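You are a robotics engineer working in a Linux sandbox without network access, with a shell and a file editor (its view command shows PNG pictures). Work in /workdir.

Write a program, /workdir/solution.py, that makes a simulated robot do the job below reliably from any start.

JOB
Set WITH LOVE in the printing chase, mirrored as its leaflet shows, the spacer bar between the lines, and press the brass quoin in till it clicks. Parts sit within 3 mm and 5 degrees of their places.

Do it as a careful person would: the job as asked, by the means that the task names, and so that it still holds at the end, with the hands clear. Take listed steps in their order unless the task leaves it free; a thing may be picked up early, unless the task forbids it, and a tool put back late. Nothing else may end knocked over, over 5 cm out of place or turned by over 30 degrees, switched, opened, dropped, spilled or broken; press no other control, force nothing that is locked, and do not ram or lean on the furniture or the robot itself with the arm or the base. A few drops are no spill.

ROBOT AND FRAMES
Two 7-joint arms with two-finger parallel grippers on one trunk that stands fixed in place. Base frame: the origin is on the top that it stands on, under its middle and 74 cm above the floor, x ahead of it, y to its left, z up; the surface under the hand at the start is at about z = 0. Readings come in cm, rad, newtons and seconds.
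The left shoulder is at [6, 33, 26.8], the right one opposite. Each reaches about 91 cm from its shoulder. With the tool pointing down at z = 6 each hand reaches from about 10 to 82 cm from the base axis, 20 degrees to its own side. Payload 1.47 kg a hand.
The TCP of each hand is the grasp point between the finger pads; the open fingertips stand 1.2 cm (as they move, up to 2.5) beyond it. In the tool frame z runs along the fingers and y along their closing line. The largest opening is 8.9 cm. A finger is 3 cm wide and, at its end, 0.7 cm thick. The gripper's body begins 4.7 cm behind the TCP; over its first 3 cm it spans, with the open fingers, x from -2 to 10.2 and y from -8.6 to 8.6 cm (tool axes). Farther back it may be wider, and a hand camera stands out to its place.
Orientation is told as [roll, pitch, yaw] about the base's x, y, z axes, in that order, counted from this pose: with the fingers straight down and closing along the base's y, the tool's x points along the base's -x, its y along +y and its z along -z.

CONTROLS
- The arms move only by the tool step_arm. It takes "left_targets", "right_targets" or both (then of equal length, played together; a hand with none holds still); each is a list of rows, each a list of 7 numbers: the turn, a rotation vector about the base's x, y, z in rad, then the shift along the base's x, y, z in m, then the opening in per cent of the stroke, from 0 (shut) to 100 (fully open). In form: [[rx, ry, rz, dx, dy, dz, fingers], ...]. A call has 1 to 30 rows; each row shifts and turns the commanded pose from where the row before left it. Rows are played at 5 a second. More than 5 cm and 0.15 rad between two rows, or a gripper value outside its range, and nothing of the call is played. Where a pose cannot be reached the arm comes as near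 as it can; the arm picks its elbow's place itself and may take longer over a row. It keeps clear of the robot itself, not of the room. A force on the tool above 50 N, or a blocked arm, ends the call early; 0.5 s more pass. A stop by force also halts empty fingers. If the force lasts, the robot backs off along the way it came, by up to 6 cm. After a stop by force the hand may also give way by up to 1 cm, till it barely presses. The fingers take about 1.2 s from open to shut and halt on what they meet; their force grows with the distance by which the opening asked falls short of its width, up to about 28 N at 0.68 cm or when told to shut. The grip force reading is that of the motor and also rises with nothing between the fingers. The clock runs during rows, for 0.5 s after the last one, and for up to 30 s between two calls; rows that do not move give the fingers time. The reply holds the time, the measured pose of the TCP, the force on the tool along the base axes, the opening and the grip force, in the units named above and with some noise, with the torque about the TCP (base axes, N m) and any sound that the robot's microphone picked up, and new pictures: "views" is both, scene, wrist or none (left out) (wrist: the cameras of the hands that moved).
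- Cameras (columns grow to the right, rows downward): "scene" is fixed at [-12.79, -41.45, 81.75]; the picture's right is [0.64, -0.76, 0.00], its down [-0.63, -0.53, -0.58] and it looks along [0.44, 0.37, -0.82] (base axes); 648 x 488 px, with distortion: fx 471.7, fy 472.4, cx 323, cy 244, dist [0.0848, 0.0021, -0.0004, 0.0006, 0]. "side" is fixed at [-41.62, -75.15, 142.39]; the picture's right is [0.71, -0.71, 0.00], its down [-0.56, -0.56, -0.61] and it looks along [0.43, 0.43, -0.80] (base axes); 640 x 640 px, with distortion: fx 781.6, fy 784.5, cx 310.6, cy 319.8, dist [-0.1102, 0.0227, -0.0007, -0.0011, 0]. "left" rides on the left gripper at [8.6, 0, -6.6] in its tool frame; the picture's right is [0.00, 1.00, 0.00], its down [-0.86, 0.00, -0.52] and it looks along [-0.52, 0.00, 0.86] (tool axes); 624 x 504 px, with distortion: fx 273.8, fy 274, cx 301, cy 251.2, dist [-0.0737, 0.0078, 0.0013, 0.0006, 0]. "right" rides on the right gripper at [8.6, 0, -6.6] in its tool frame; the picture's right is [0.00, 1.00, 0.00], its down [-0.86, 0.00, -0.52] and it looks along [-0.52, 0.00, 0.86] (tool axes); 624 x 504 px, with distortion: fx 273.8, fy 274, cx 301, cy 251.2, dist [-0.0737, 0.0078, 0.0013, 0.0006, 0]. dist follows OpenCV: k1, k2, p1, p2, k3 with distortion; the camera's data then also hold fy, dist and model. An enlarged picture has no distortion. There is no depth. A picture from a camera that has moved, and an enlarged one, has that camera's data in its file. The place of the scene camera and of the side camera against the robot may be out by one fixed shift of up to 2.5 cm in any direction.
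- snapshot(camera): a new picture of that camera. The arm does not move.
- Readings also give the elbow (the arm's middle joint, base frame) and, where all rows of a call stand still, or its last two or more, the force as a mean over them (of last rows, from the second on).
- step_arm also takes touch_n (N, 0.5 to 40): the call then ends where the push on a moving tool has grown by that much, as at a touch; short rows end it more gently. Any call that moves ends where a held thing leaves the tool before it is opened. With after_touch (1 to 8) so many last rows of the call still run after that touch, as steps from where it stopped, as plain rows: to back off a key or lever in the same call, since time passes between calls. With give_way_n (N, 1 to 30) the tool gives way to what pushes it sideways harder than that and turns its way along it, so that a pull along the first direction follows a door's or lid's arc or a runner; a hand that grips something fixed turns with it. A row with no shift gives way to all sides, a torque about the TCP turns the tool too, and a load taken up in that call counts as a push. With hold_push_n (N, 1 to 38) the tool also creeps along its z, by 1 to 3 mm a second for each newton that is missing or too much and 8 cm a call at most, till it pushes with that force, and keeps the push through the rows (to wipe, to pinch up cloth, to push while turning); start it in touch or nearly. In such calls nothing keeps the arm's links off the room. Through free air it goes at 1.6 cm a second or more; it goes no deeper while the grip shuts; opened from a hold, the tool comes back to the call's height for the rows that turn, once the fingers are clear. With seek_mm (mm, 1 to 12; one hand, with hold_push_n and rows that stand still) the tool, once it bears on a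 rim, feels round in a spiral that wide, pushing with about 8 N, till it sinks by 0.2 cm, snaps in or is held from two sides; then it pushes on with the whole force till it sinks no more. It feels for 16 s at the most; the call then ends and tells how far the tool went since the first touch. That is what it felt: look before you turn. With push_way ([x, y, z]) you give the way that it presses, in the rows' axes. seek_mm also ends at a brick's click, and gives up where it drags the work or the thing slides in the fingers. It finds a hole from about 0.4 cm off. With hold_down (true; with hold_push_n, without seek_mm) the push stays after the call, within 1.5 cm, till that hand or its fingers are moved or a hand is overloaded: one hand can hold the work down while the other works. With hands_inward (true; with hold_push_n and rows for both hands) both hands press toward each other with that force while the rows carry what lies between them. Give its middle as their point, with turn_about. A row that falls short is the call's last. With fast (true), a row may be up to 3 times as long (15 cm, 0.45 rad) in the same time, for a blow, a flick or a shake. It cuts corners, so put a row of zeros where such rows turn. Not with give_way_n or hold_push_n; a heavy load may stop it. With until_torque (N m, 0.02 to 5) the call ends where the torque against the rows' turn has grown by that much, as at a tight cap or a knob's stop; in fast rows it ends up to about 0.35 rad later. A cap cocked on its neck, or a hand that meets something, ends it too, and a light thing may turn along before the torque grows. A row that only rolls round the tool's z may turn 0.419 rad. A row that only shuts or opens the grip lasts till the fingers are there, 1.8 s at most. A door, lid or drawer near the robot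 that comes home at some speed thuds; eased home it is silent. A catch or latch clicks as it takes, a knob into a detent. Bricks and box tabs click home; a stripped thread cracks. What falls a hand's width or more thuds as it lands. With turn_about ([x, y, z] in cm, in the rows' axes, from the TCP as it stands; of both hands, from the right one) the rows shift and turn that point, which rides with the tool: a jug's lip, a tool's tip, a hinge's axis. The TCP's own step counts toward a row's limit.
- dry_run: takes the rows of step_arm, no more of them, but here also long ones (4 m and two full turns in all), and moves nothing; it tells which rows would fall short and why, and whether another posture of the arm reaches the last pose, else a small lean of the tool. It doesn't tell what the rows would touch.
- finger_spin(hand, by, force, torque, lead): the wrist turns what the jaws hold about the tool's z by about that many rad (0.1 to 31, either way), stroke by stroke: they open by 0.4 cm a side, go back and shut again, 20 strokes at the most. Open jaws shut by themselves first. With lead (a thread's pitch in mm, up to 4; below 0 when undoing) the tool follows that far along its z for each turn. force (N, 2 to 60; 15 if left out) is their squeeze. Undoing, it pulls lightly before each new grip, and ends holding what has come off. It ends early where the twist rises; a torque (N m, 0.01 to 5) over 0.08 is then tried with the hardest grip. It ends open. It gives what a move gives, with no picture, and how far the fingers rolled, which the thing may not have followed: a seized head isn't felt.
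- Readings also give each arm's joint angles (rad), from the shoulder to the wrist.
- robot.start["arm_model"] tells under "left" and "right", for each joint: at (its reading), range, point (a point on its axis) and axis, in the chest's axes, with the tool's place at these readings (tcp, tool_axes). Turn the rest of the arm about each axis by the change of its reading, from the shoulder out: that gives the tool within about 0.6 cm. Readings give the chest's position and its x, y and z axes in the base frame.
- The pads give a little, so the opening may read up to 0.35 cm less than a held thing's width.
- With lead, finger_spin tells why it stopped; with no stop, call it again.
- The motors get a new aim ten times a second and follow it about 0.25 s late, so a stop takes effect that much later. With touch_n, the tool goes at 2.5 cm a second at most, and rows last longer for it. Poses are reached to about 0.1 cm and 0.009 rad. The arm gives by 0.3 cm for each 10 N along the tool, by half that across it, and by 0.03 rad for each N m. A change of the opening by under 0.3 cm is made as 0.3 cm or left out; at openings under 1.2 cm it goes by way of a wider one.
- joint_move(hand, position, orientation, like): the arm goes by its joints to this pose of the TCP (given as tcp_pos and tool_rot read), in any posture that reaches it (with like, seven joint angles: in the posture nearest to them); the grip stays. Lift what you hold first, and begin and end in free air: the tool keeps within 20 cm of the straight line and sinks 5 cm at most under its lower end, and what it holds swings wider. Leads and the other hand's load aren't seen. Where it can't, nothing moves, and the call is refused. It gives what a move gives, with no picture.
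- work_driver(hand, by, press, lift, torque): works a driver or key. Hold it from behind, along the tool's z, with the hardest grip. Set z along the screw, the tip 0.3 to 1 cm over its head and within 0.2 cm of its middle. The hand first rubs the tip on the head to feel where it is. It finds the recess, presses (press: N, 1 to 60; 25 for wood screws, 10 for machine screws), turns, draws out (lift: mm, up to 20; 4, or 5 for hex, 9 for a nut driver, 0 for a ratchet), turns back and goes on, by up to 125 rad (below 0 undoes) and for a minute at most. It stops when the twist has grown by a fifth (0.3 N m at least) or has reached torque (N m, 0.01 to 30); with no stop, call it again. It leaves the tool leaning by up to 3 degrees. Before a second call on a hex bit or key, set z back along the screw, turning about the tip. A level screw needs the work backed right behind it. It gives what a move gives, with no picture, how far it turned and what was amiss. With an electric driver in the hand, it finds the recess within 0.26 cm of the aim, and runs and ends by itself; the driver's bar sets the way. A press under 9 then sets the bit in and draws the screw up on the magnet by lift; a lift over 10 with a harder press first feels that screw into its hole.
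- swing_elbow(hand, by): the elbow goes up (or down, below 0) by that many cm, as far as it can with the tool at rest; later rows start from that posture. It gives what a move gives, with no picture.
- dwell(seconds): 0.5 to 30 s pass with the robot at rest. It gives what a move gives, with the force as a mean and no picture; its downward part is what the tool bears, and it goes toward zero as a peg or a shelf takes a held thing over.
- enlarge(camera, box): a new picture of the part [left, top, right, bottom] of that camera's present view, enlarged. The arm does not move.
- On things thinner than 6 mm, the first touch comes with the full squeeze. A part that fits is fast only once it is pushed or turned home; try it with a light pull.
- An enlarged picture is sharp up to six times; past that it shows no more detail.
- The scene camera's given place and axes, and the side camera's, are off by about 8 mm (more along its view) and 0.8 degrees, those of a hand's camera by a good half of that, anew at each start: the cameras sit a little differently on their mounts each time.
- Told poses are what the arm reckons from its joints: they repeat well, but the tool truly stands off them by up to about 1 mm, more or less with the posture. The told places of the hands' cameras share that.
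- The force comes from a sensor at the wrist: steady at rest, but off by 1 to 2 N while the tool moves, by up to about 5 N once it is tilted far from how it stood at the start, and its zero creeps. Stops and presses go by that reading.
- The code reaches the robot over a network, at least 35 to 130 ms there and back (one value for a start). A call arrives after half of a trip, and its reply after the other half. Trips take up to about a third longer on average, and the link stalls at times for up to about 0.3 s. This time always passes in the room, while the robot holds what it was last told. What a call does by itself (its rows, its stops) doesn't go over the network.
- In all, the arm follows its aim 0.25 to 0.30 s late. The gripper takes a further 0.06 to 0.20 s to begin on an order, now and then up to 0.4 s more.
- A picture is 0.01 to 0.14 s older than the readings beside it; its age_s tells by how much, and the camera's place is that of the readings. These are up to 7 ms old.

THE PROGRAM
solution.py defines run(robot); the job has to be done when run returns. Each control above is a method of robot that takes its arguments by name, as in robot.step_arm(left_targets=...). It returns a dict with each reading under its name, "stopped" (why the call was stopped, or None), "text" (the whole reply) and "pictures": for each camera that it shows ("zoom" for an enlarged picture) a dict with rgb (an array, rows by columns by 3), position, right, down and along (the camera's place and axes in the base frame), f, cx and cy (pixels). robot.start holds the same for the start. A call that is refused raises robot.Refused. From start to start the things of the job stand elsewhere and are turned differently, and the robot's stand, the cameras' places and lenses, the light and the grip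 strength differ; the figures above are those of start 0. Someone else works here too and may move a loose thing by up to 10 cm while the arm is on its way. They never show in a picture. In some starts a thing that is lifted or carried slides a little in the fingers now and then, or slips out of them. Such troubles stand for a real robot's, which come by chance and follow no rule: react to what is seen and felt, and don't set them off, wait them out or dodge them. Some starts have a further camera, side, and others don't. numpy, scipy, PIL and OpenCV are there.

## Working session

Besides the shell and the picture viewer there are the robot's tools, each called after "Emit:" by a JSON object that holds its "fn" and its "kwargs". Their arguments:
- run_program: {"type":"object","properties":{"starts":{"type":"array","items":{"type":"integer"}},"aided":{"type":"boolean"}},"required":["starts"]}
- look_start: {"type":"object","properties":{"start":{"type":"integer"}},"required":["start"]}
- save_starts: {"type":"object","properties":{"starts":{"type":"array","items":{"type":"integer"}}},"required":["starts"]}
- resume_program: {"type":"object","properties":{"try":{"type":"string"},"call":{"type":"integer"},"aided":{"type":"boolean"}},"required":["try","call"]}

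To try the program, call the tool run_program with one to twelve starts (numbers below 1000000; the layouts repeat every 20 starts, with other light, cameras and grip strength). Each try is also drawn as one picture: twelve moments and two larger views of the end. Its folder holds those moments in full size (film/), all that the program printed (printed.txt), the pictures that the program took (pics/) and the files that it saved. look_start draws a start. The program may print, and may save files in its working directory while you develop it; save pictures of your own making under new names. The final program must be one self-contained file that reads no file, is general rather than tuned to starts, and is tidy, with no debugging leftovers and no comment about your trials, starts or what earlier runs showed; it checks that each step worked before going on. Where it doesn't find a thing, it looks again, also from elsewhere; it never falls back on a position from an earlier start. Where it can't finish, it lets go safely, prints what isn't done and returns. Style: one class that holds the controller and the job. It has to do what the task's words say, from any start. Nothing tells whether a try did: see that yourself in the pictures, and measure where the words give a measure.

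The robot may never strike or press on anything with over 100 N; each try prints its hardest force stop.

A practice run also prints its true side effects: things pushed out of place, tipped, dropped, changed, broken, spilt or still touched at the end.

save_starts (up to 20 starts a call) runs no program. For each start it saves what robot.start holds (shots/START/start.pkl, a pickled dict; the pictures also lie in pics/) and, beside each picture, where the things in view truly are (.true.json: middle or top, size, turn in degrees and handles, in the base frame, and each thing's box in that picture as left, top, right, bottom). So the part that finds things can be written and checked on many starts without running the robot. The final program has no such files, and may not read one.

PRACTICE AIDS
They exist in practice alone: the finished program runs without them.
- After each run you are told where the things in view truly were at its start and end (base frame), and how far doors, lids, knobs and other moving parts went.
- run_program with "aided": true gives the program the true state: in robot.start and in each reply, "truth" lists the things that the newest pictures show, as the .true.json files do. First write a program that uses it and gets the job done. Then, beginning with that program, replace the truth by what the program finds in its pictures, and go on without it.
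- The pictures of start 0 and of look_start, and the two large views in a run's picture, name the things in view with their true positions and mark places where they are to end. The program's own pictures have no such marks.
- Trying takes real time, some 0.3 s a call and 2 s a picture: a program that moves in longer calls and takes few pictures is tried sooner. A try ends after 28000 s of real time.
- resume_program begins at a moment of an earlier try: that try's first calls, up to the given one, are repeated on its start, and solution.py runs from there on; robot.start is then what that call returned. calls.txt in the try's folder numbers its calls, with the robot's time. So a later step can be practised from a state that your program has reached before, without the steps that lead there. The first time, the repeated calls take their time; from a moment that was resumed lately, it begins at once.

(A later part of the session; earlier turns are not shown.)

```bash
cd /workdir && cat src/e_robot.py | head -520
```

```text
class Typesetter:
    """The controller and the job."""

    def __init__(self, robot):
        self.robot = robot
        self.now = robot.start
        self.aim = {hand: self.tool(hand) for hand in SIDE}
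        self.jaws = {hand: STROKE for hand in SIDE}
        self.mount = {hand: np.eye(4) for hand in SIDE}
        self.shoulder = {hand: np.add(robot.start["arm_model"][hand]["point"][0], robot.start["chest position"])
                         for hand in SIDE}
        self.white = {}
        self.chase = self.chase_seen_by = self.board = self.leaflet = None
        self.parts, self.doubts, self.last_seen = [], [], {}
        self.active = self.held = None
        self.locked = False
        self.fumbles = Counter()

    # ------------------------------------------------------------ moving

    def tool(self, hand):
        axes = Rotation.from_euler("xyz", self.now[f"{hand}_tool_rot"]).as_matrix()
        return frame(self.now[f"{hand}_tcp_pos"], axes @ FINGERS_DOWN)

    def bearing(self, hand, pose):
        way = pose[:3, 3] - self.shoulder[hand]
        return np.arctan2(way[1], way[0])

    def wrist_angle(self, hand, pose):
        """About what the last joint reads at this pose with the elbow up."""
        return SIDE[hand] * (yaw_and_lean(pose)[0] - self.bearing(hand, pose)) % (2 * np.pi) - np.pi

    def path(self, hand, goals, pace, swing=0.14):
        """Poses at most pace and swing apart, turning the way round that the wrist allows."""
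        poses, wrist = [self.aim[hand]], self.now[f"{hand}_joint angles"][6]
        for goal in goals:
            start = poses[-1]
            (yaw, lean), (end_yaw, end_lean) = yaw_and_lean(start), yaw_and_lean(goal)
            spin, sweep = ((angle + np.pi) % (2 * np.pi) - np.pi for angle in (
                end_yaw - yaw, self.bearing(hand, goal) - self.bearing(hand, start)))
            wrist += SIDE[hand] * (spin - sweep)
            if abs(wrist) > np.pi and abs(spin) + abs(sweep) > 0.3:
                spin -= SIDE[hand] * np.sign(wrist) * 2 * np.pi
                wrist -= np.sign(wrist) * 2 * np.pi
            way = goal[:3, 3] - start[:3, 3]
            count = int(max(np.linalg.norm(way) / pace, (abs(spin) + np.linalg.norm(end_lean - lean)) / swing)) + 1
            poses += [frame(start[:3, 3] + share * way, turn(lean + share * (end_lean - lean)) @ tool_axes(yaw + share * spin))
                      for share in np.arange(1, count + 1) / count]
        return poses

    def rows(self, hand, poses):
        steps = [difference(after, before) for before, after in zip(poses, poses[1:])]
        return [[*step[3:].tolist(), *(step[:3] / 100).tolist(), 100 * self.jaws[hand] / STROKE] for step in steps]

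    def reaches(self, hand, goals):
        """Whether the arm can follow these goals from where it stands."""
        rows = self.rows(hand, self.path(hand, goals, 100.0, 1.2))
        try:
            return "fall short" not in self.robot.dry_run(**{f"{hand}_targets": rows})["text"]
        except self.robot.Refused:
            return False

    def play(self, hand, poses, **options):
        """Moves through the poses and listens for the quoin going home or coming out."""
        self.now = self.robot.step_arm(**{f"{hand}_targets": self.rows(hand, poses)}, **options)
        heard = self.now["text"].partition("heard:")[2]
        self.locked = (self.locked or "snap" in heard or "click" in heard) and "pop" not in heard

    def move(self, hand, *goals, pace=4.0, **options):
        """Goes through the goals; False if the arm was stopped or fell short."""
        poses = self.path(hand, goals, pace)
        poses += poses[-1:] * (1 if options else 2)
        for first in range(0, len(poses) - 1, 30):
            piece = poses[first:first + 31]
            self.play(hand, piece, **options)
            miss = difference(piece[-1], self.tool(hand))
            if self.now["stopped"] or np.linalg.norm(miss[:3]) > 1.0 or np.linalg.norm(miss[3:]) > 0.06:
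                self.aim[hand] = self.tool(hand)
                return False
            self.aim[hand] = piece[-1]
        if not options:
            self.aim[hand] = self.tool(hand)
        return True

    def set_jaws(self, hand, opening):
        self.jaws[hand] = float(np.clip(opening, 0, STROKE))
        self.play(hand, [self.aim[hand]] * 4)
        return self.now[f"{hand}_opening"]

    def lift(self, hand, height):
        return self.move(hand, shifted(self.aim[hand], max(0.0, height - self.aim[hand][2, 3]) * Z))

    def route(self, start, goal):
        """Goals that lead over the parts; the hand turns over the board, away from leaflet and trunk."""
        height = max([CARRY_Z, *(corners(block(part))[:, 2].max() + 4.6 for part in self.parts)])
        ends = [shifted(pose, max(0.0, height - pose[2, 3]) * Z) for pose in (start, goal)]
        step = difference(*ends)
        if np.linalg.norm(step[:3]) < 7 and np.linalg.norm(step[3:]) < 0.3:
            return [*ends, goal]
        depths = [carry(inverse(self.board), pose[:3, 3])[1] for pose in ends]
        inward = [shifted(pose, (np.clip(depth, -3, 4) - depth) * self.board[:3, 1]) for pose, depth in zip(ends, depths)]
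        return [ends[0], *inward, ends[1], goal]

    def travel(self, hand, goal):
        self.use(hand)
        goals = self.route(self.aim[hand], goal)
        return self.reaches(hand, goals) and self.move(hand, *goals)

    def park(self, hand):
        """Takes a hand out to its own side and sets its elbow upright."""
        side = SIDE[hand]
        goal = frame((34, side * 55, 25), tool_axes(side * 2.8))
        if not np.allclose(self.aim[hand], goal, atol=0.2):
            self.lift(hand, 12)
            at = self.aim[hand]
            inward = frame((np.clip(at[0, 3], 24, 34), *at[1:3, 3]), at[:3, :3])
            self.jaws[hand] = STROKE
            self.move(hand, inward, shifted(inward, max(0.0, 25 - at[2, 3]) * Z), goal)
        if np.abs(self.now[f"{hand}_joint angles"])[[2, 4]].max() > 0.3 or not np.allclose(self.aim[hand], goal, atol=0.5):
            like = [-side * self.bearing(hand, goal), -0.3, 0, 2.3, 0, 1.2, self.wrist_angle(hand, goal)]
            try:
                self.now = self.robot.joint_move(hand=hand, position=goal[:3, 3].tolist(),
                                                 orientation=[0, 0, side * 2.8], like=[float(q) for q in like])
                self.aim[hand] = self.tool(hand)
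            except self.robot.Refused:
                print(f"The {hand} arm keeps its posture.")
        if self.active == hand:
            self.active = None

    def use(self, hand):
        """Only one hand is over the board at a time."""
        if self.active not in (None, hand):
            self.park(self.active)
        self.active = hand

    # ------------------------------------------------------------ looking

    def look(self, hand, point=None, radius=None):
        """A sharp picture from a hand's camera: of all it sees, or of a ball round a point."""
        lens = self.robot.start["pictures"][hand]
        size = np.array(lens["rgb"].shape[1::-1])
        low, high = np.zeros(2), size
        if point is not None:
            local = carry(inverse(self.tool(hand) @ frame(CAMERA_PLACE, CAMERA_AXES) @ self.mount[hand]), point)
            flat = local[:2] / max(local[2], 1.0)
            bend = np.polyval([lens["dist"][1], lens["dist"][0], 1], flat @ flat) if "dist" in lens else 1.0
            half = size / size[1] * lens["f"] * radius / max(local[2], 1.0) * np.sqrt(1 + flat @ flat)
            half = np.clip(half, size / 12, size / 2)
            middle = np.clip(flat * bend * lens["f"] + (lens["cx"], lens["cy"]), half, size - half)
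            low, high = middle - half, middle + half
        shot = self.robot.enlarge(camera=hand, box=[int(round(edge)) for edge in (*low, *high)])["pictures"]["zoom"]
        told = frame(shot["position"], Rotation.from_matrix(np.c_[shot["right"], shot["down"], shot["along"]]).as_matrix())
        tool, opening = self.tool(hand), self.now[f"{hand}_opening"]
        view = Record(rgb=shot["rgb"], f=shot["f"], centre=np.array([shot["cx"], shot["cy"]]), told=told,
                      pose=told @ self.mount[hand], tool=tool,
                      fingers=finger_boxes(tool, opening + 0.1) + hand_boxes(tool, opening)[:1])
        if hand in self.white:
            view.labels, view.warmth = materials(view.rgb, self.white[hand])
        return view

    def vantage(self, point, yaw, distance, slant):
        """The tool's pose whose camera sees a point, slant off the vertical, clear of the fingers."""
        axes = tool_axes(yaw, 0.36 - slant)
        return frame(point - axes @ (CAMERA_PLACE + distance * np.array([-0.35, 0, 0.937])), axes)

    def locate_chase(self, hand):
        """Searches the table for the chase, from high up."""
        contents = [(inverse(self.chase) @ part.pose, block(part, 0.1)[1]) for part in self.parts if self.in_chase(part.pose[:3, 3])]
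        for x, y in ((28, 5), (28, 18), (28, -10), (20, 5)):
            self.lift(hand, CARRY_Z)
            self.move(hand, self.vantage(np.array([x, y, 0]), SIDE[hand] * np.pi / 2, 37, 0.05))
            rough, _ = spot_chase(self.look(hand), np.array([x, y]), 18, np.radians(np.arange(-180, 180, 5)))
            yaws = heading(rough) + np.radians(np.arange(-4, 5, 2))
            chase = find_chase(self.look(hand, rough[:3, 3] + RIM_Z * Z, 12), rough[:3, 3], 2, yaws, contents)
            if chase is not None:
                return self.shift_chase(hand, chase)
        raise RuntimeError("the chase was not found")

    def calibrate(self, hand):
        """Finds how the hand's camera sits, by looking at the chase from all round."""
        self.use(hand)
        middle, sights = self.chase[:3, 3] * (1, 1, 0), []
        for height in (15, 19):
            for yaw, aside in ((1.6, -5), (1.6, 5), (0.4, 0), (1.6, 0), (2.9, 0), (4.2, 0)):
                self.move(hand, frame(middle + (aside, 0, height), tool_axes(SIDE[hand] * yaw, 0.1)))
                view = self.look(hand, middle + RIM_Z * Z, 10)
                seen = find_chase(view, middle, 2, [heading(self.chase)])
                if seen is not None:
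                    sights.append((view.told, inverse(view.pose) @ seen))
            if len(sights) >= 5:
                self.mount[hand], chase, misfit = solve_mount(sights)
                if misfit < 1.5:
                    self.shift_chase(hand, chase)
                    self.board = chase
                    self.move(hand, frame(middle + 19 * Z, tool_axes(SIDE[hand] * 1.6, 0.1)))
                    self.white[hand] = board_colour(self.look(hand), chase)
                    return
        raise RuntimeError(f"the {hand} camera could not be calibrated")

    def locate_leaflet(self, hand):
        views, yaw = [], heading(self.board) + np.pi / 2 + SIDE[hand] * 0.15
        for aside in (-9, 7, -2, -16, 12):
            goal = frame(carry(self.board, (aside * SIDE[hand], -2, 21)), tool_axes(yaw, -0.25))
            if self.travel(hand, goal):
                view = self.look(hand, carry(self.board, (0, 26, 8)), 24)
                for other in views:
                    self.leaflet = find_leaflet(other, view)
                    if self.leaflet is not None:
                        return
                views.append(view)
        print("The leaflet was not made out; keeping clear of the table behind the board.")
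        self.leaflet = box(self.board @ frame((0, 18, 0), turn(np.pi / 3 * X)), (-35, 0, -0.4), (35, LEAFLET[1], 0))

    def shift_chase(self, hand, chase):
        """Takes the chase's pose as this hand sees it, and the parts in it along."""
        for part in self.parts:
            if self.in_chase(part.pose[:3, 3]):
                part.pose = chase @ inverse(self.chase) @ part.pose
        self.chase, self.chase_seen_by = chase, hand

    def in_chase(self, point, margin=0.0):
        return (np.abs(carry(inverse(self.chase), point)[:2]) < WELL + margin).all()

    def recheck_chase(self, hand):
        """Sees the chase anew from where the hand is; False if too little of it shows at its place."""
        view = self.look(hand, self.chase[:3, 3] + RIM_Z * Z, 10)
        hiders = [block(part, 0.1) for part in self.parts]
        if self.held:
            hiders.append((view.tool @ inverse(self.held.grip), SHAPES[self.held.name].half + 0.1))
        chase, share = fit_chase(view, self.chase, np.repeat([0.2, 0.01], 3), hiders)
        if share > 0.6:
            self.shift_chase(hand, chase)
        return share > 0.6

    def overlook(self, hand):
        """Sees the whole chase from above, and searches for it if it has been moved."""
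        for _ in range(3):
            self.travel(hand, self.vantage(self.chase[:3, 3], heading(self.chase) + np.pi * (hand == "left"), 24, 0.1))
            if self.recheck_chase(hand):
                return
            self.locate_chase(hand)
        raise RuntimeError("the chase can't be made out")

    # ------------------------------------------------------------ knowing the parts

    def obstacles(self, but=None):
        board = box(self.board, (*BOARD_MIDDLE - BOARD, -1), (*BOARD_MIDDLE + BOARD, BOARD_Z - GRAZE))
        return [TABLE, board, self.leaflet, *chase_boxes(self.chase), *(block(part) for part in self.parts if part is not but)]

    def level_under(self, part):
        """The height of the table, the board or the chase's bed: the highest that lies under this part."""
        solid = box(part.pose, -SHAPES[part.name].half + 0.2, SHAPES[part.name].half - 0.2)
        for base, middle, half, height in ((self.chase, 0, BED, self.chase[2, 3] + BED_Z), (self.board, BOARD_MIDDLE, BOARD, BOARD_Z)):
            if clearance([solid], [box(base, (*middle - half, -9), (*middle + half, 9))]) < 0:
                return height
        return 0.0

    def sight(self, view, solid, but=None):
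        """A picture with the pixels in which nothing known hides this box."""
        hiders = [(pose, half + 0.05) for pose, half in self.obstacles(but)[1:]]
        return view, open_view(view, in_front(view.pose[:3, 3], solid, view.fingers + hiders))

    def unexplained(self, view):
        """The pixels with the colour of a part that nothing known accounts for."""
        sheet, half = self.leaflet
        known = [block(part, 0.2) for part in self.parts] + [box(sheet, 2.5 * Y - half, half)]
        for (left, right, near, far), z in ((NAME_PLATE, RIM_Z), (BRASS_STRIP, BED_Z)):
            known.append(box(self.chase, (left - 0.25, near - 0.25, z), (right + 0.25, far + 0.25, z + 0.1)))
        return (view.labels > 0) & (open_view(view, known + view.fingers) > 0)

    def forget(self, part):
        self.parts = [other for other in self.parts if other is not part]
        self.last_seen[part.name] = part.pose[:3, 3]

    def note(self, part):
        """A part that is seen replaces what was known of it and of its place."""
        for other in self.parts:
            if part.sure and other.sure and other.name == part.name or clearance([block(part)], [block(other)]) < -0.6:
                self.forget(other)
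        self.parts.append(part)

    def recheck(self, hand, part):
        """Brings a part's pose up to date, or forgets it if it isn't there."""
        view = self.look(hand, part.pose[:3, 3], np.linalg.norm(block(part)[1]) + 1.2)
        in_slot = part.name == "spacer" and self.is_set("spacer", 1.0)
        if in_slot and abs(carry(inverse(self.chase), view.pose[:3, 3])[1]) > 1.5:
            return  # from the side, the edges of the lines pass for the spacer's
        sights = [self.sight(view, block(part), part)]
        fit = fit_part(sights, part.name, part.pose, SEATED if in_slot else LOOSE)
        if fit.found and (fit.share > 0.6 or fit.sure):
            fit = seated(sights, fit, self.level_under(fit), self.obstacles(part))
            part.pose, part.sure = fit.pose, part.sure or fit.sure and fit.share > 0.8
        elif fit.share > 0.5:
            self.forget(part)

    def examine(self, hand, point, radius):
        """Works out which parts make up a coloured patch: the spacer and glyphs first, then plain blocks.

        Over the chase they may lie on the type. The best fit is taken first, as it may hide the others.
        """
        stacked = self.in_chase(point, 2.5)
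        radius, grounds = (max(radius, 6.0), (BED_Z, TYPE_Z)) if stacked else (radius, (BOARD_Z / 2,))
        view = self.look(hand, point, radius + 1.5)
        for colours, names, least in (((BROWN,), ["spacer"], 4), ((INK,), LETTERS, 0.7), ((WOOD, BRASS), LETTERS + ["quoin"], 3)):
            for _ in range(8):
                new, mask, obstacles, fits = self.unexplained(view), np.isin(view.labels, colours), self.obstacles(), []
                for pixel, place, _ in patches(view, mask if stacked and WOOD not in colours else mask & new, new, least):
                    if np.linalg.norm(place - point) < radius + 1:
                        sights = [self.sight(view, (frame(place + stacked * 3 * Z), np.full(3, 0.5)))]
                        part = best_fit(sights, guesses(*sights[0], names, pixel, INK in colours, grounds), obstacles)
                        if part.found and not part.sure:
                            part = best_fit(sights, look_alikes(sights, part), obstacles)
                        if part.found and part.share > 0.75:
                            fits.append(seated(sights, part, self.level_under(part), obstacles))
                if fits:
                    self.note(max(fits, key=lambda part: part.match))
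                if len(fits) < 2 and not (fits and stacked):
                    break

    def scan(self, hand, middle, radius):
        """Brings all that lies within radius of a point up to date, from where the hand is."""
        def near(point):
            return np.linalg.norm((point - middle)[:2]) < radius and point[0] > -6.5

        nearby = [part for part in self.parts if near(part.pose[:3, 3])]
        if any(self.in_chase(part.pose[:3, 3]) for part in nearby):
            self.recheck_chase(hand)
        for part in nearby:
            if self.chase_seen_by == hand or not self.in_chase(part.pose[:3, 3]):
                self.recheck(hand, part)
        view = self.look(hand)

        def riddles():
            new = self.unexplained(view)
            return [(point, size) for _, point, size in patches(view, new, new, 2.5) if near(point) and size < 12]

        for point, size in riddles():
            self.examine(hand, point, size)
        self.doubts += [point for point, _ in riddles()]

    def hands_for(self, point):
        return sorted(SIDE, key=lambda hand: -SIDE[hand] * (point[1] + 2 * SIDE.get(self.active, 0)))

    def survey(self, point, distance, radius, swing=0.0):
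        """Looks straight down on a point, or from as near to that as a hand gets."""
        middle = self.board[:3, 3] + (point - self.board[:3, 3]) @ self.board[:3, 0] * self.board[:3, 0]
        hands = [hand for hand in self.hands_for(point) if hand in self.white]
        for hand, share, extra in product(hands, (0, 0.5, 1), (0, 0.8)):
            goal = self.vantage(point + share * (middle - point), SIDE[hand] * (np.pi / 2 + swing + extra), distance, 0.05)
            self.jaws[hand] = STROKE
            if room(goal, STROKE, self.obstacles()) > 2 and self.travel(hand, goal):
                return self.scan(hand, point, radius)

    def inspect(self, part):
        """Looks at a block from its sides, to learn what it is and where it has its top."""
        middle, sights, fits = part.pose[:3, 3], [], []
        hand = self.hands_for(middle)[0]
        ways = [sign * axis for axis in part.pose[:3, :3].T for sign in (1, -1) if abs(axis[2]) < 0.75]
        self.forget(part)
        obstacles = self.obstacles()
        for way in sorted(ways, key=lambda way: -abs(way @ part.pose[:3, 2]) - 0.1 * way @ part.pose[:3, 2]):
            goal = self.vantage(middle, np.arctan2(-way[1], -way[0]), 21, 0.7)
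            if room(goal, STROKE, [*obstacles, block(part)]) > 2 and self.travel(hand, goal):
                view = self.look(hand, middle, np.linalg.norm(block(part)[1]) + 1.5)
                sights.append(self.sight(view, block(part)))
                fits, new = [best_fit(sights, look_alikes(sights, part), obstacles)], self.unexplained(view)
                for pixel, _, _ in patches(view, (view.labels == INK) & new, new, 0.7) if not fits[0].sure else ():
                    fits.append(best_fit(sights, guesses(*sights[-1], LETTERS, pixel, True, [middle[2] - 1.6]), obstacles))
                fits = [fit for fit in fits if fit.found and np.linalg.norm(fit.pose[:3, 3] - middle) < 3]
                if any(fit.sure for fit in fits):
                    break
        fit = max(fits, key=lambda fit: fit.sure, default=None)
        self.note(seated(sights, fit, self.level_under(fit), obstacles) if fit else part)

    def named(self, name):
        return next((part for part in self.parts if part.name == name and part.sure), None)

    def blanks(self, name):
        """The blocks that may turn out to be this part, the likeliest first."""
        blanks = [part for part in self.parts if not part.sure and SHAPES[part.name].material == SHAPES[name].material]
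        return sorted(blanks, key=lambda part: np.abs(SHAPES[part.name].half - SHAPES[name].half).max())

    def search_spots(self):
        """Where to look for a part: at what is unexplained, then over all the table, from several sides."""
        for point in [self.doubts.pop() for _ in self.doubts[:4]]:
            if clearance([(frame(point), np.zeros(3))], [block(part) for part in self.parts]) > 0.5:
                yield point, 24, 6, 0.7
        for swing, depth in ((0.0, 0), (0.9, -12), (-0.5, 8)):
            for aside in (0, -20, -40, 20, 40):
                yield carry(self.board, (aside, depth, 0)), 35, 28, swing

    def find(self, name):
        """The part, or a block that may be it."""
        if not self.named(name) and name in self.last_seen:
            self.survey(self.last_seen.pop(name), 26, 16)
        spots = self.search_spots()
        while not self.named(name) and not self.blanks(name):
            spot = next(spots, None)
            if spot is None:
                raise RuntimeError(f"the {name} was not found")
            self.survey(*spot)
        for part in self.blanks(name):
            if not self.named(name):
                self.inspect(part)
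        return self.named(name) or next(iter(self.blanks(name)), None)

    # ------------------------------------------------------------ planning

    def resting_places(self, hand, name, grip, up, but=None):
        """Poses on the hand's side of the board in which a held part can be put down, the roomiest first."""
        obstacles, places = self.obstacles(but)[2:], []
        spots = sorted(product(range(13, 31, 3), range(-6, 11, 3)), key=lambda spot: np.hypot(spot[0] - 19, spot[1] - 4))
        for yaw in SIDE[hand] * np.array([1.57, 2.35, 3.14, 0.8, 3.9, 4.7, 0.0, 5.5]):
            poses = [resting(name, grip, up, carry(self.board, (-SIDE[hand] * x, y, 0)), yaw) for x, y in spots]
            gaps = [min(2.0, 2 * room(pose @ grip, grip_width(name, grip) + 1.0, obstacles),
                        clearance([(pose, SHAPES[name].half)], obstacles)) for pose in poses]
            places += [(gaps[k], rank, poses[k]) for rank, k in enumerate(np.argsort(np.negative(gaps), kind="stable")[:5:2])]
        return [pose for gap, _, pose in sorted(places, key=lambda place: place[1] - 2 * place[0]) if gap > 0.6]

    def destinations(self, hand, part, option):
        """Where the part may go with this grip: to its place, or to a spot from which the job goes on.

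        Each comes with the grip for the move after this one.
        """
        if option.aim == SET:
            yield self.chase @ PLACES[part.name] @ inverse(option.setting), option.grip
            return
        for pose in self.resting_places(hand, part.name, option.grip, option.setting, part):
            if np.linalg.norm(difference(pose, part.pose)) > 1.0:
                onward = takings(Record(name=part.name, pose=pose, sure=True), self.obstacles(part), (SET, RIGHT))
                grips = {each.kind: each.grip for each in onward[::-1] if each.gap >= ROOMY}
                yield from ((pose, grip) for grip in grips.values() if abs(self.wrist_angle(hand, pose @ grip)) < 2.4)

    def plan(self, part, may_set):
        """The hand, the grip and the destination for a part's next move: onward if that can be done with ease.

        A hand that can't reach may do so once its arm has been parked and set upright.
        """
        onward = (SET, RIGHT) if may_set else ()
        for aims, least, spare in ((onward, ROOMY, 1.5), ((MOVE,), ROOMY, 1.5), ((*onward, MOVE), -0.8, 0.0)):
            options = [option for option in takings(part, self.obstacles(part), aims) if option.gap >= least]
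            hands = self.hands_for(part.pose[:3, 3]) if options else []
            for hand in [hand for hand in hands[:1] if hand == self.active] + hands:
                self.use(hand)
                if aims == onward:
                    options.sort(key=lambda option: -option.merit - option.aim + 0.15 * self.strain(hand, part, option))
                for option, target in self.feasible(hand, part, options, spare):
                    return hand, option, target
                self.park(hand)
        return None, None, None

    def feasible(self, hand, part, options, spare):
        """The options and destinations that this arm can follow; those that have failed before come last."""
        tried = set()
        for option in sorted(options, key=lambda option: self.fumbles[hand, part.name, option.kind]):
            if option.kind in tried or spare and self.fumbles[hand, part.name, option.kind] > 1:
                continue
            tried.add(option.kind)
            start = part.pose @ option.grip
            if self.reaches(hand, self.tour(hand, [start], spare)):
                for target, next_grip in islice(self.destinations(hand, part, option), 10):
                    if self.reaches(hand, self.tour(hand, [start, target @ option.grip, target @ next_grip], spare)):
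                        yield option, target

    def tour(self, hand, stops, spare):
        """Goals that lead from stop to stop, and at each one by spare cm toward the shoulder."""
        goals = [self.aim[hand]]
        for stop in stops:
            inward = unit((self.shoulder[hand] - stop[:3, 3]) * (1, 1, 0)) - 0.3 * Z
            goals += [*self.route(goals[-1], stop), shifted(stop, spare * inward)]
        return goals[1:]

    def strain(self, hand, part, option):
        """How near to the end of its travel the wrist comes with this grip."""
        poses = [part.pose] + [self.chase @ inverse(option.setting)] if option.aim == SET else [part.pose]
        return sum(max(0.0, abs(self.wrist_angle(hand, pose @ option.grip)) - 1.8) for pose in poses)

    # ------------------------------------------------------------ picking and putting

    def pick(self, part, may_set):
        """Takes a part; gives the hand, the option and the destination, or None if it didn't come."""
        undone = self.undone()
        for _ in range(3):
            hand, option, target = self.plan(part, may_set)
            planned = part.pose
            if hand is None:
                return self.look_afresh(part)
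            self.jaws[hand] = option.opening
            if not self.travel(hand, backed(planned @ option.grip, 6)):
                self.fumbles[hand, part.name, option.kind] += 1
                self.park(hand)
                continue
            self.scan(hand, planned[:3, 3], 8)
            if not any(other is part for other in self.parts) or self.undone() != undone:
                return None
            tool, step = part.pose @ option.grip, difference(part.pose, planned)
            if (np.linalg.norm(step[:3]) < 1.0 and np.linalg.norm(step[3:]) < 0.15
                    and room(tool, option.opening, self.obstacles(part)) > min(option.gap, ROOMY) - 0.12):
                break
        else:
            return None
        self.move(hand, backed(tool, 3))
        down = self.move(hand, tool, pace=0.5, touch_n=6) or np.linalg.norm(difference(tool, self.tool(hand))[:3]) < 0.2
        width = grip_width(part.name, option.grip)
        opening = self.set_jaws(hand, width - 1.0) if down else 0.0
        if part.name == "spacer" and 0.1 < abs(opening - width) < 0.3:
            part.pose, opening = part.pose @ frame(axes=RESTS[1]), 0.0  # by its width, it lies on another side
        if opening > width - 0.6:
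            self.forget(part)
            self.held = Record(name=part.name, sure=part.sure, grip=option.grip, width=width)
            self.move(hand, backed(tool, 2.5), pace=1.0)
            self.lift(hand, max(CARRY_Z, tool[2, 3] + 4))
            if self.see_held(hand):
                return hand, option, target
        else:
            self.set_jaws(hand, option.opening)
            self.move(hand, backed(self.aim[hand], 6), pace=2.0)
            self.scan(hand, planned[:3, 3], 12)
```

```bash
cd /workdir && sed -n 520,760p src/e_robot.py; cat devlog.py devdrop.py
```

```text
            self.scan(hand, planned[:3, 3], 12)
        self.fumbles[hand, part.name, option.kind] += 1
        return None

    def look_afresh(self, part):
        """A part that no hand can take may have been misjudged: it is seen anew, from another side each time."""
        self.fumbles["reach", part.name] += 1
        if self.fumbles["reach", part.name] > 3:
            raise RuntimeError(f"no hand can take the {part.name}")
        self.forget(part)
        self.survey(part.pose[:3, 3], 22, 8, 0.7 * self.fumbles["reach", part.name])

    def holds(self, hand):
        return self.now[f"{hand}_opening"] > self.held.width - 0.7

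    def see_held(self, hand):
        """Measures how the part sits in the fingers; False if it has left them."""
        held, shape = self.held, SHAPES[self.held.name]
        expected = self.tool(hand) @ inverse(held.grip)
        self.last_seen[held.name] = expected[:3, 3] * (1, 1, 0)
        if not self.holds(hand):
            self.held = None
            return False
        view = self.look(hand, expected[:3, 3], np.linalg.norm(shape.half) + 1.2)
        sights = [self.sight(view, (expected, shape.half))]
        axes = np.kron(np.eye(2), view.tool[:3, :3])
        spread = axes @ np.diag(1 / np.square([0.5, 0.15, 0.5, 0.02, 0.3, 0.02])) @ axes.T
        slid = np.array([nudged(expected, axes @ (x, 0, z, 0, tip, 0)) for x, z, tip in product(
            np.arange(-1.2, 1.3, 0.3), np.arange(-0.6, 1.0, 0.3), np.arange(-0.6, 0.7, 0.2))])
        rays, seen = patch(*sights[0], expected[:3, 3], np.linalg.norm(shape.half) + 1.0, 0.15)
        likeliest = slid[gain(appearance(shape, slid, view.pose[:3, 3], rays), as_shown(shape, seen)).argmax()]
        fit = max((fit_part(sights, held.name, pose, spread) for pose in (expected, likeliest)), key=lambda fit: (fit.found, fit.match))
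        held.seen = fit.found
        if fit.found:
            held.grip = inverse(fit.pose) @ view.tool
        return True

    def feel(self, hand, way, length, force=6):
        """Goes gently along a way till it touches, then takes the load off; gives how far short it stopped."""
        goal = shifted(self.aim[hand], max(length, 0.0) * way)
        self.move(hand, goal, pace=0.3, touch_n=force)
        short = (goal[:3, 3] - self.tool(hand)[:3, 3]) @ way
        if short > 0.04:
            past = (self.aim[hand][:3, 3] - self.tool(hand)[:3, 3]) @ way
            self.move(hand, shifted(self.aim[hand], -(past + (0.08 if way[2] < -0.7 else 0.02)) * way))
        return short

    def lower(self, hand, end, legs, height):
        """Follows a way in to the tool's end pose, stopping height above it; False if it is blocked."""
        for axis, stop in legs:
            way = self.chase[:3, :3] @ axis
            at = (self.aim[hand][:3, 3] - end[:3, 3]) @ way
            if axis is not Z:
                self.feel(hand, way, stop - at)
            elif self.feel(hand, -way, at - max(stop, height)) > 0.5:
                return False
        return True

    def let_go(self, hand):
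        """Opens just enough to free the part, rises, and looks at how it lies."""
        held, self.held = self.held, None
        part = Record(name=held.name, sure=held.sure, pose=self.tool(hand) @ inverse(held.grip))
        self.set_jaws(hand, held.width + 0.5)
        self.move(hand, backed(self.aim[hand], 2.5), pace=1.0)
        self.jaws[hand] = STROKE
        self.move(hand, backed(self.aim[hand], 5))
        self.parts.append(part)
        self.scan(hand, part.pose[:3, 3], 4)

    def set_in(self, hand, twin):
        """Brings the held part to its place in the chase; False if it is still in the hand."""
        held = self.held
        start, legs = way_in(held.name, self.is_set("spacer", 1.0))

        def tool_at(shift):
            return self.chase @ shifted(PLACES[held.name], shift) @ inverse(twin) @ held.grip

        overlooked = False
        for _ in range(4):
            arrived = self.travel(hand, tool_at(start))
            if not self.see_held(hand):
                return True
            if not arrived:
                continue
            if not held.seen:
                break
            if not self.recheck_chase(hand) and not overlooked:
                self.overlook(hand)
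                overlooked = True
                continue
            height = release_height(tool_at(start * (Y if held.name == "spacer" else 0 * Y)), held.width, self.obstacles())
            if height > (0.45 if self.fumbles[held.name] < 2 else 1.1):
                break
            if self.move(hand, tool_at(start)) and self.lower(hand, tool_at(0), legs, height) and self.holds(hand):
                self.let_go(hand)
                return True
            self.lift(hand, tool_at(start)[2, 3])
        self.fumbles[held.name] += 1
        return False

    def set_aside(self, hand, *planned):
        """Puts the held part down on the board: as planned, or else at any free spot that the hand gets to."""
        held = self.held
        ups = [upward(pose) for pose in (*planned, frame(axes=FINGERS_DOWN) @ inverse(held.grip))]
        for target in chain(planned, (pose for up in ups for pose in self.resting_places(hand, held.name, held.grip, up))):
            arrived = self.travel(hand, shifted(target @ held.grip, 4 * Z))
            if arrived or not self.holds(hand):
                break
        else:
            arrived = False
        if self.see_held(hand):
            if arrived:
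                self.move(hand, shifted(target @ held.grip, 3 * Z))
            lowest = corners((self.aim[hand] @ inverse(held.grip), SHAPES[held.name].half))[:, 2].min()
            self.feel(hand, -Z, lowest - BOARD_Z + 0.2)
            self.let_go(hand)

    # ------------------------------------------------------------ the job

    def is_set(self, name, leeway=0.25, short=np.zeros(3), skew=0.06):
        """Whether a part is at its place, or anywhere between there and short of it."""
        part = self.named(name)
        if part is None:
            return False
        pose = inverse(self.chase) @ part.pose
        back = np.clip((pose - PLACES[name])[:3, 3] @ unit(short), 0, np.linalg.norm(short))
        away, askew = misplacement(name, shifted(pose, -back * unit(short)))
        return away < leeway and askew < skew

    def review(self, hand):
        """Looks at the chase and all that is in it."""
        self.jaws[hand] = STROKE
        self.overlook(hand)
        self.scan(hand, self.chase[:3, 3], 9)

    def push_spacer(self, hand):
        """Slides the spacer up to the first line with the shut fingers."""
        spacer = self.named("spacer")
        pose = inverse(self.chase) @ spacer.pose
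        near = (corners((pose, SHAPES["spacer"].half))[:, 1].min() - WELL[1]) / 2
        tool = self.chase @ frame((PLACES["spacer"][0, 3], near, 2.0 + fingertip(0)), tool_axes(np.pi * (hand == "left")))
        self.jaws[hand] = 0.0
        if self.travel(hand, shifted(tool, 3 * Z)) and self.feel(hand, -Z, self.aim[hand][2, 3] - tool[2, 3]) < 0.2:
            self.feel(hand, self.chase[:3, 1], PLACES["spacer"][1, 3] - SHAPES["spacer"].half[1] - 0.5 - near)
            self.move(hand, shifted(self.aim[hand], -0.3 * self.chase[:3, 1]))
            spacer.pose = shifted(spacer.pose, (PLACES["spacer"] - pose)[1, 3] * self.chase[:3, 1])
        self.lift(hand, CARRY_Z)
        self.review(hand)

    def press_quoin(self):
        """Presses on the quoin's top with the shut fingers, harder each time, till it clicks."""
        top = self.named("quoin").pose[2, 3] + SHAPES["quoin"].half[2]
        hand = "left"
        tool = self.chase @ frame((PLACES["quoin"][0, 3] - 1.0, 0, 0), tool_axes(np.pi))
        tool[2, 3] = top + fingertip(0)
        self.jaws[hand] = 0.0
        if self.travel(hand, shifted(tool, 1.5 * Z)):
            self.move(hand, shifted(tool, -0.5 * Z), pace=0.3, touch_n=4)
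            for force in (15, 25, 35):
                if not self.locked:
                    self.play(hand, [self.aim[hand]] * 11, hold_push_n=force)
                    self.aim[hand] = self.tool(hand)
        self.lift(hand, CARRY_Z)
        self.review(hand)
        if self.undone():
            self.review("right")

    def in_the_way(self, name):
        """The part in the chase that has to leave first, before this one can be set; None if there is none."""
        later = ORDER[ORDER.index(name) + 1:]
        if name in LINES[0]:
            later = [other for other in later if other in LINES[0] or other == "quoin"]
        well = box(self.chase, (*-WELL, BED_Z), (*WELL, 7))
        inside = [part for part in self.parts if clearance([block(part)], [well]) < -0.1 and part is not self.named(name)]
        strays = [part for part in inside if not (part.sure and part.name in ORDER and self.is_set(part.name, 1.0))]
        followers = [part for other in later[::-1] for part in inside if part.name == other]
        return next(iter(sorted(strays, key=lambda part: -part.pose[2, 3]) + followers), None)

    def advance(self, name):
        """Makes one move toward getting a part into its place."""
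        blocker = self.in_the_way(name)
        if name == "spacer" and not blocker and self.is_set(name, 0.25, -2.0 * Y, 0.2):
            return self.push_spacer(self.active)
        part = blocker or self.find(name)
        taken = part and self.pick(part, may_set=not blocker)
        if taken:
            hand, option, target = taken
            if option.aim != SET:
                self.set_aside(hand, target)
            elif not self.set_in(hand, option.setting):
                self.fumbles[hand, name, option.kind] += 1
                self.set_aside(hand)

    def prepare(self):
        self.park("right")
        self.park("left")
        self.use("left")
        self.locate_chase("left")
        self.calibrate("left")
        self.locate_leaflet("left")
        for aside in (-4, -30):
            self.survey(carry(self.board, (aside, -2, 0)), 35, 24)
        self.calibrate("right")
        for aside in (10, 30):
            self.survey(carry(self.board, (aside, -2, 0)), 35, 24)

    def undone(self):
        """The parts that aren't at their places. The quoin may stand proud till it is pressed; it pins the spacer."""
        slack = {"quoin": 0.8 * Z * (not self.locked), "spacer": -X if self.is_set("quoin", 1.0) else -0.1 * X}
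        return [name for name in ORDER if not self.is_set(name, short=slack.get(name, np.zeros(3)))]

    def work(self):
        self.prepare()
        attempts = Counter()
        while self.undone() or not self.locked:
            name = next(iter(self.undone()), "the press")
            attempts[name] += 1
            if attempts[name] > 14:
                raise RuntimeError(f"too many attempts at {name}")
            if name in ORDER:
                self.advance(name)
            else:
                self.press_quoin()

    def run(self):
        try:
            self.work()
        except (RuntimeError, self.robot.Refused) as trouble:
            print(f"Stopped: {trouble}.")
            if self.held:
                self.set_aside(self.active)
        if self.active:
            self.park(self.active)
        if self.chase is None or self.undone() or not self.locked:
            print("Not set:", ", ".join(self.undone()) or "nothing", "- the quoin is", "locked." if self.locked else "not locked.")
        else:
            print("WITH LOVE is set and the quoin is locked.")


def run(robot):
    Typesetter(robot).run()

# ---- development logging
import pickle as _pk, time as _tm, traceback as _tb, sys as _sys
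np.set_printoptions(suppress=True,precision=2,linewidth=200)
_LOG=[]; _S=[None]; _D=[0]
def _p(*a): print('%6.1f'%_S[0].now['time_s'],' '*_D[0],*a)
def _ps(pose): return '%s yaw %.1f tilt %.1f'%(pose[:3,3],np.degrees(np.arctan2(pose[1,0],pose[0,0])),np.degrees(np.arccos(np.clip(abs(pose[2,2]),-1,1))))
def _f(x):
    if isinstance(x,Record):
        if hasattr(x,'aim'): return '<aim%d open %.1f gap %.2f grip %s>'%(x.aim,x.opening,x.gap,x.grip[:3,3])
        if hasattr(x,'name'): return '<%s%s %s>'%(x.name,'' if x.sure else '?',_ps(x.pose))
    if isinstance(x,np.ndarray) and x.shape==(4,4): return _ps(x)
    if isinstance(x,tuple): return '('+', '.join(map(_f,x))+')'
    if isinstance(x,list): return '[%d]'%len(x)
    if isinstance(x,float): return '%.2f'%x
    return str(x)
_look=Typesetter.look
def _logged(self,hand,point=None,radius=None):
    v=_look(self,hand,point,radius)
    d={k:x for k,x in vars(v).items() if k not in('rgb','labels','warmth')}; d['by']=[_sys._getframe(1).f_code.co_name]; d['point']=point; d['t']=self.now['time_s']; d['hand']=hand
    d['jpg']=cv2.imencode('.jpg',v.rgb,[cv2.IMWRITE_JPEG_QUALITY,95,cv2.IMWRITE_JPEG_SAMPLING_FACTOR,cv2.IMWRITE_JPEG_SAMPLING_FACTOR_444])[1]
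    d['parts']=[(p.name,p.pose.copy(),p.sure) for p in self.parts]; d['chase']=self.chase; d['board']=self.board; d['leaflet']=self.leaflet; d['white']=self.white.get(hand)
    d['held']=self.held and dict(vars(self.held))
    _LOG.append(d); v.n=len(_LOG)-1
    return v
Typesetter.look=_logged
def _wrap(name,after=None,quiet=False):
    fn=getattr(Typesetter,name)
    def w(self,*a,**k):
        if not quiet: _p(name,*map(_f,a))
        _D[0]+=not quiet
        try: r=fn(self,*a,**k)
        finally: _D[0]-=not quiet
        if after: after(self,r,*a,**k)
        return r
    setattr(Typesetter,name,w)
def _aftermove(s,r,hand,*goals,**k):
    t=s.now['text']
    if not r or 'touch_n' in k:
        _p('move',r,(s.now['stopped'] or '')[:28+40*('touch_n' not in k)],'at',carry(inverse(s.chase),s.tool(hand)[:3,3]) if s.chase is not None else '','miss',difference(s.tool(hand),goals[-1])*[1,1,1,57,57,57],'F',s.now[hand+'_ft_force'],'open',s.now[hand+'_opening'])
def _afterheld(s,r,hand):
    _p('held #%d'%(len(_LOG)-1),r,s.held and (getattr(s.held,'seen',None),difference(s.held.grip,_LOG[-1]['held']['grip'])*[1,1,1,57,57,57]),'open',s.now[hand+'_opening'])
def _afterre(s,r,hand,part):
    if not any(p is part for p in s.parts): _p('recheck #%d LOST'%(len(_LOG)-1),_f(part))
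    elif s.in_chase(part.pose[:3,3]) and part.name in PLACES: _p('recheck #%d'%(len(_LOG)-1),part.name,'off',min((difference(inverse(s.chase)@part.pose@t,PLACES[part.name]) for t in twins(part.name)),key=lambda d:np.linalg.norm(d[3:]))*[1,1,1,57,57,57])
for _n in ('advance','inspect','survey','set_in','set_aside','push_spacer','review','overlook','locate_chase','press_quoin','park','let_go','calibrate'):
    if hasattr(Typesetter,_n): _wrap(_n,(lambda s,r,*a,**k:_p('->',r)) if _n=='set_in' else None)
_wrap('move',_aftermove,True); _wrap('see_held',_afterheld,True); _wrap('recheck',_afterre,True)
_wrap('plan',lambda s,r,p,m:_p('plan',_f(p),_f(r)),True)
_wrap('note',lambda s,r,p:_p('note #%d'%(len(_LOG)-1),_f(p),'share %.2f'%p.share),True)
_wrap('travel',lambda s,r,h,g:r or _p('travel failed',h,_f(g)),True)
_wrap('recheck_chase',lambda s,r,*a:_p('chase #%d'%(len(_LOG)-1),r,_f(s.chase)),True)
_run=run
_init=Typesetter.__init__
class _Spy:
    def __init__(s,r): s._r=r
    def __getattr__(s,n):
        f=getattr(s._r,n)
        if n=='dry_run':
            def d(**k):
                rows=np.array(list(k.values())[0]); tag='DRY %s rows %d turn %.1f'%(list(k)[0][:1],len(rows),np.linalg.norm(rows[:,:3],axis=1).sum())
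                try: r=f(**k)
                except Exception as e: _p(tag,'REFUSED',str(e)[:80]); raise
                if 'fall short' in r['text']:
                    m=r['text'].partition('(row ')[2]; i=int(m.partition(':')[0])
                    _p(tag,'at',_S[0].aim[list(k)[0][:-8]][:3,3]+100*rows[:i,3:6].sum(0),m[:60],'| other' if 'another posture' in m else '')
                return r
            return d
        if n!='step_arm': return f
        def g(**k):
            r=f(**k)
            if 'hold_push_n' in k: _p('PUSH',k['hold_push_n'],r['left_tcp_pos'],r['left_ft_force'],r['text'].partition('heard:')[2])
            else:
                for l in r['text'].split('\n'):
                    if any(w in l.lower() for w in('sound','heard','click','thud','microphone')): _p('SOUND',l[:200])
            return r
        return g
def _i(self,robot): _init(self,_Spy(robot)); _S[0]=self
Typesetter.__init__=_i
def run(robot):
    t0=_tm.process_time()
    try: _run(robot)
    except Exception: print(_tb.format_exc())
    _pk.dump((_LOG,None),open('log.pkl','wb'))
    print('cpu %.0f views %d'%(_tm.process_time()-t0,len(_LOG))); print(' '*3000)

# ---- stress test: lets parts go over the chase
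_set_in=Typesetter.set_in; _dropped=set(); _rng=[None]
def _dropping(self,hand,twin):
    if _rng[0] is None: _rng[0]=np.random.default_rng(int(self.robot.start['pictures']['left']['rgb'].sum())%100000)
    r=_rng[0]; n=self.held.name
    first=n not in _dropped; _dropped.add(n)
    if first and r.random()<0.75:
        end=self.chase@PLACES[n]@inverse(twin)@self.held.grip
        way=self.chase[:3,0]*SIDE[hand]
        at=carry(self.chase,(r.uniform(-7,6.5),r.uniform(-4,4),CARRY_Z))
        loose=[p for p in self.parts if not self.in_chase(p.pose[:3,3],2) and p.pose[0,3]>20 and SIDE[hand]*p.pose[1,3]>-8]
        if loose and r.random()<0.35: at=loose[r.integers(len(loose))].pose[:3,3]*(1,1,0)+(r.uniform(-2.5,2.5),r.uniform(-2.5,2.5),CARRY_Z)
        goal=frame(at-3*way,turn(r.uniform(-0.6,0.6)*Z)@end[:3,:3])
        if self.travel(hand,goal):
            j=self.jaws[hand]; self.jaws[hand]=min(STROKE,self.held.width+1.5)
            self.play(hand,[goal,shifted(goal,1.5*way),shifted(goal,4.5*way),shifted(goal,6*way)])
            self.aim[hand]=self.tool(hand); self.move(hand,shifted(self.aim[hand],2*Z)); self.set_jaws(hand,j)
            _p('DROP',n,carry(inverse(self.chase),at))
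            self.held.width+=1; self.see_held(hand); return True
    return _set_in(self,hand,twin)
Typesetter.set_in=_dropping
_DROP=['T','H','spacer','O','V','E','quoin']
```

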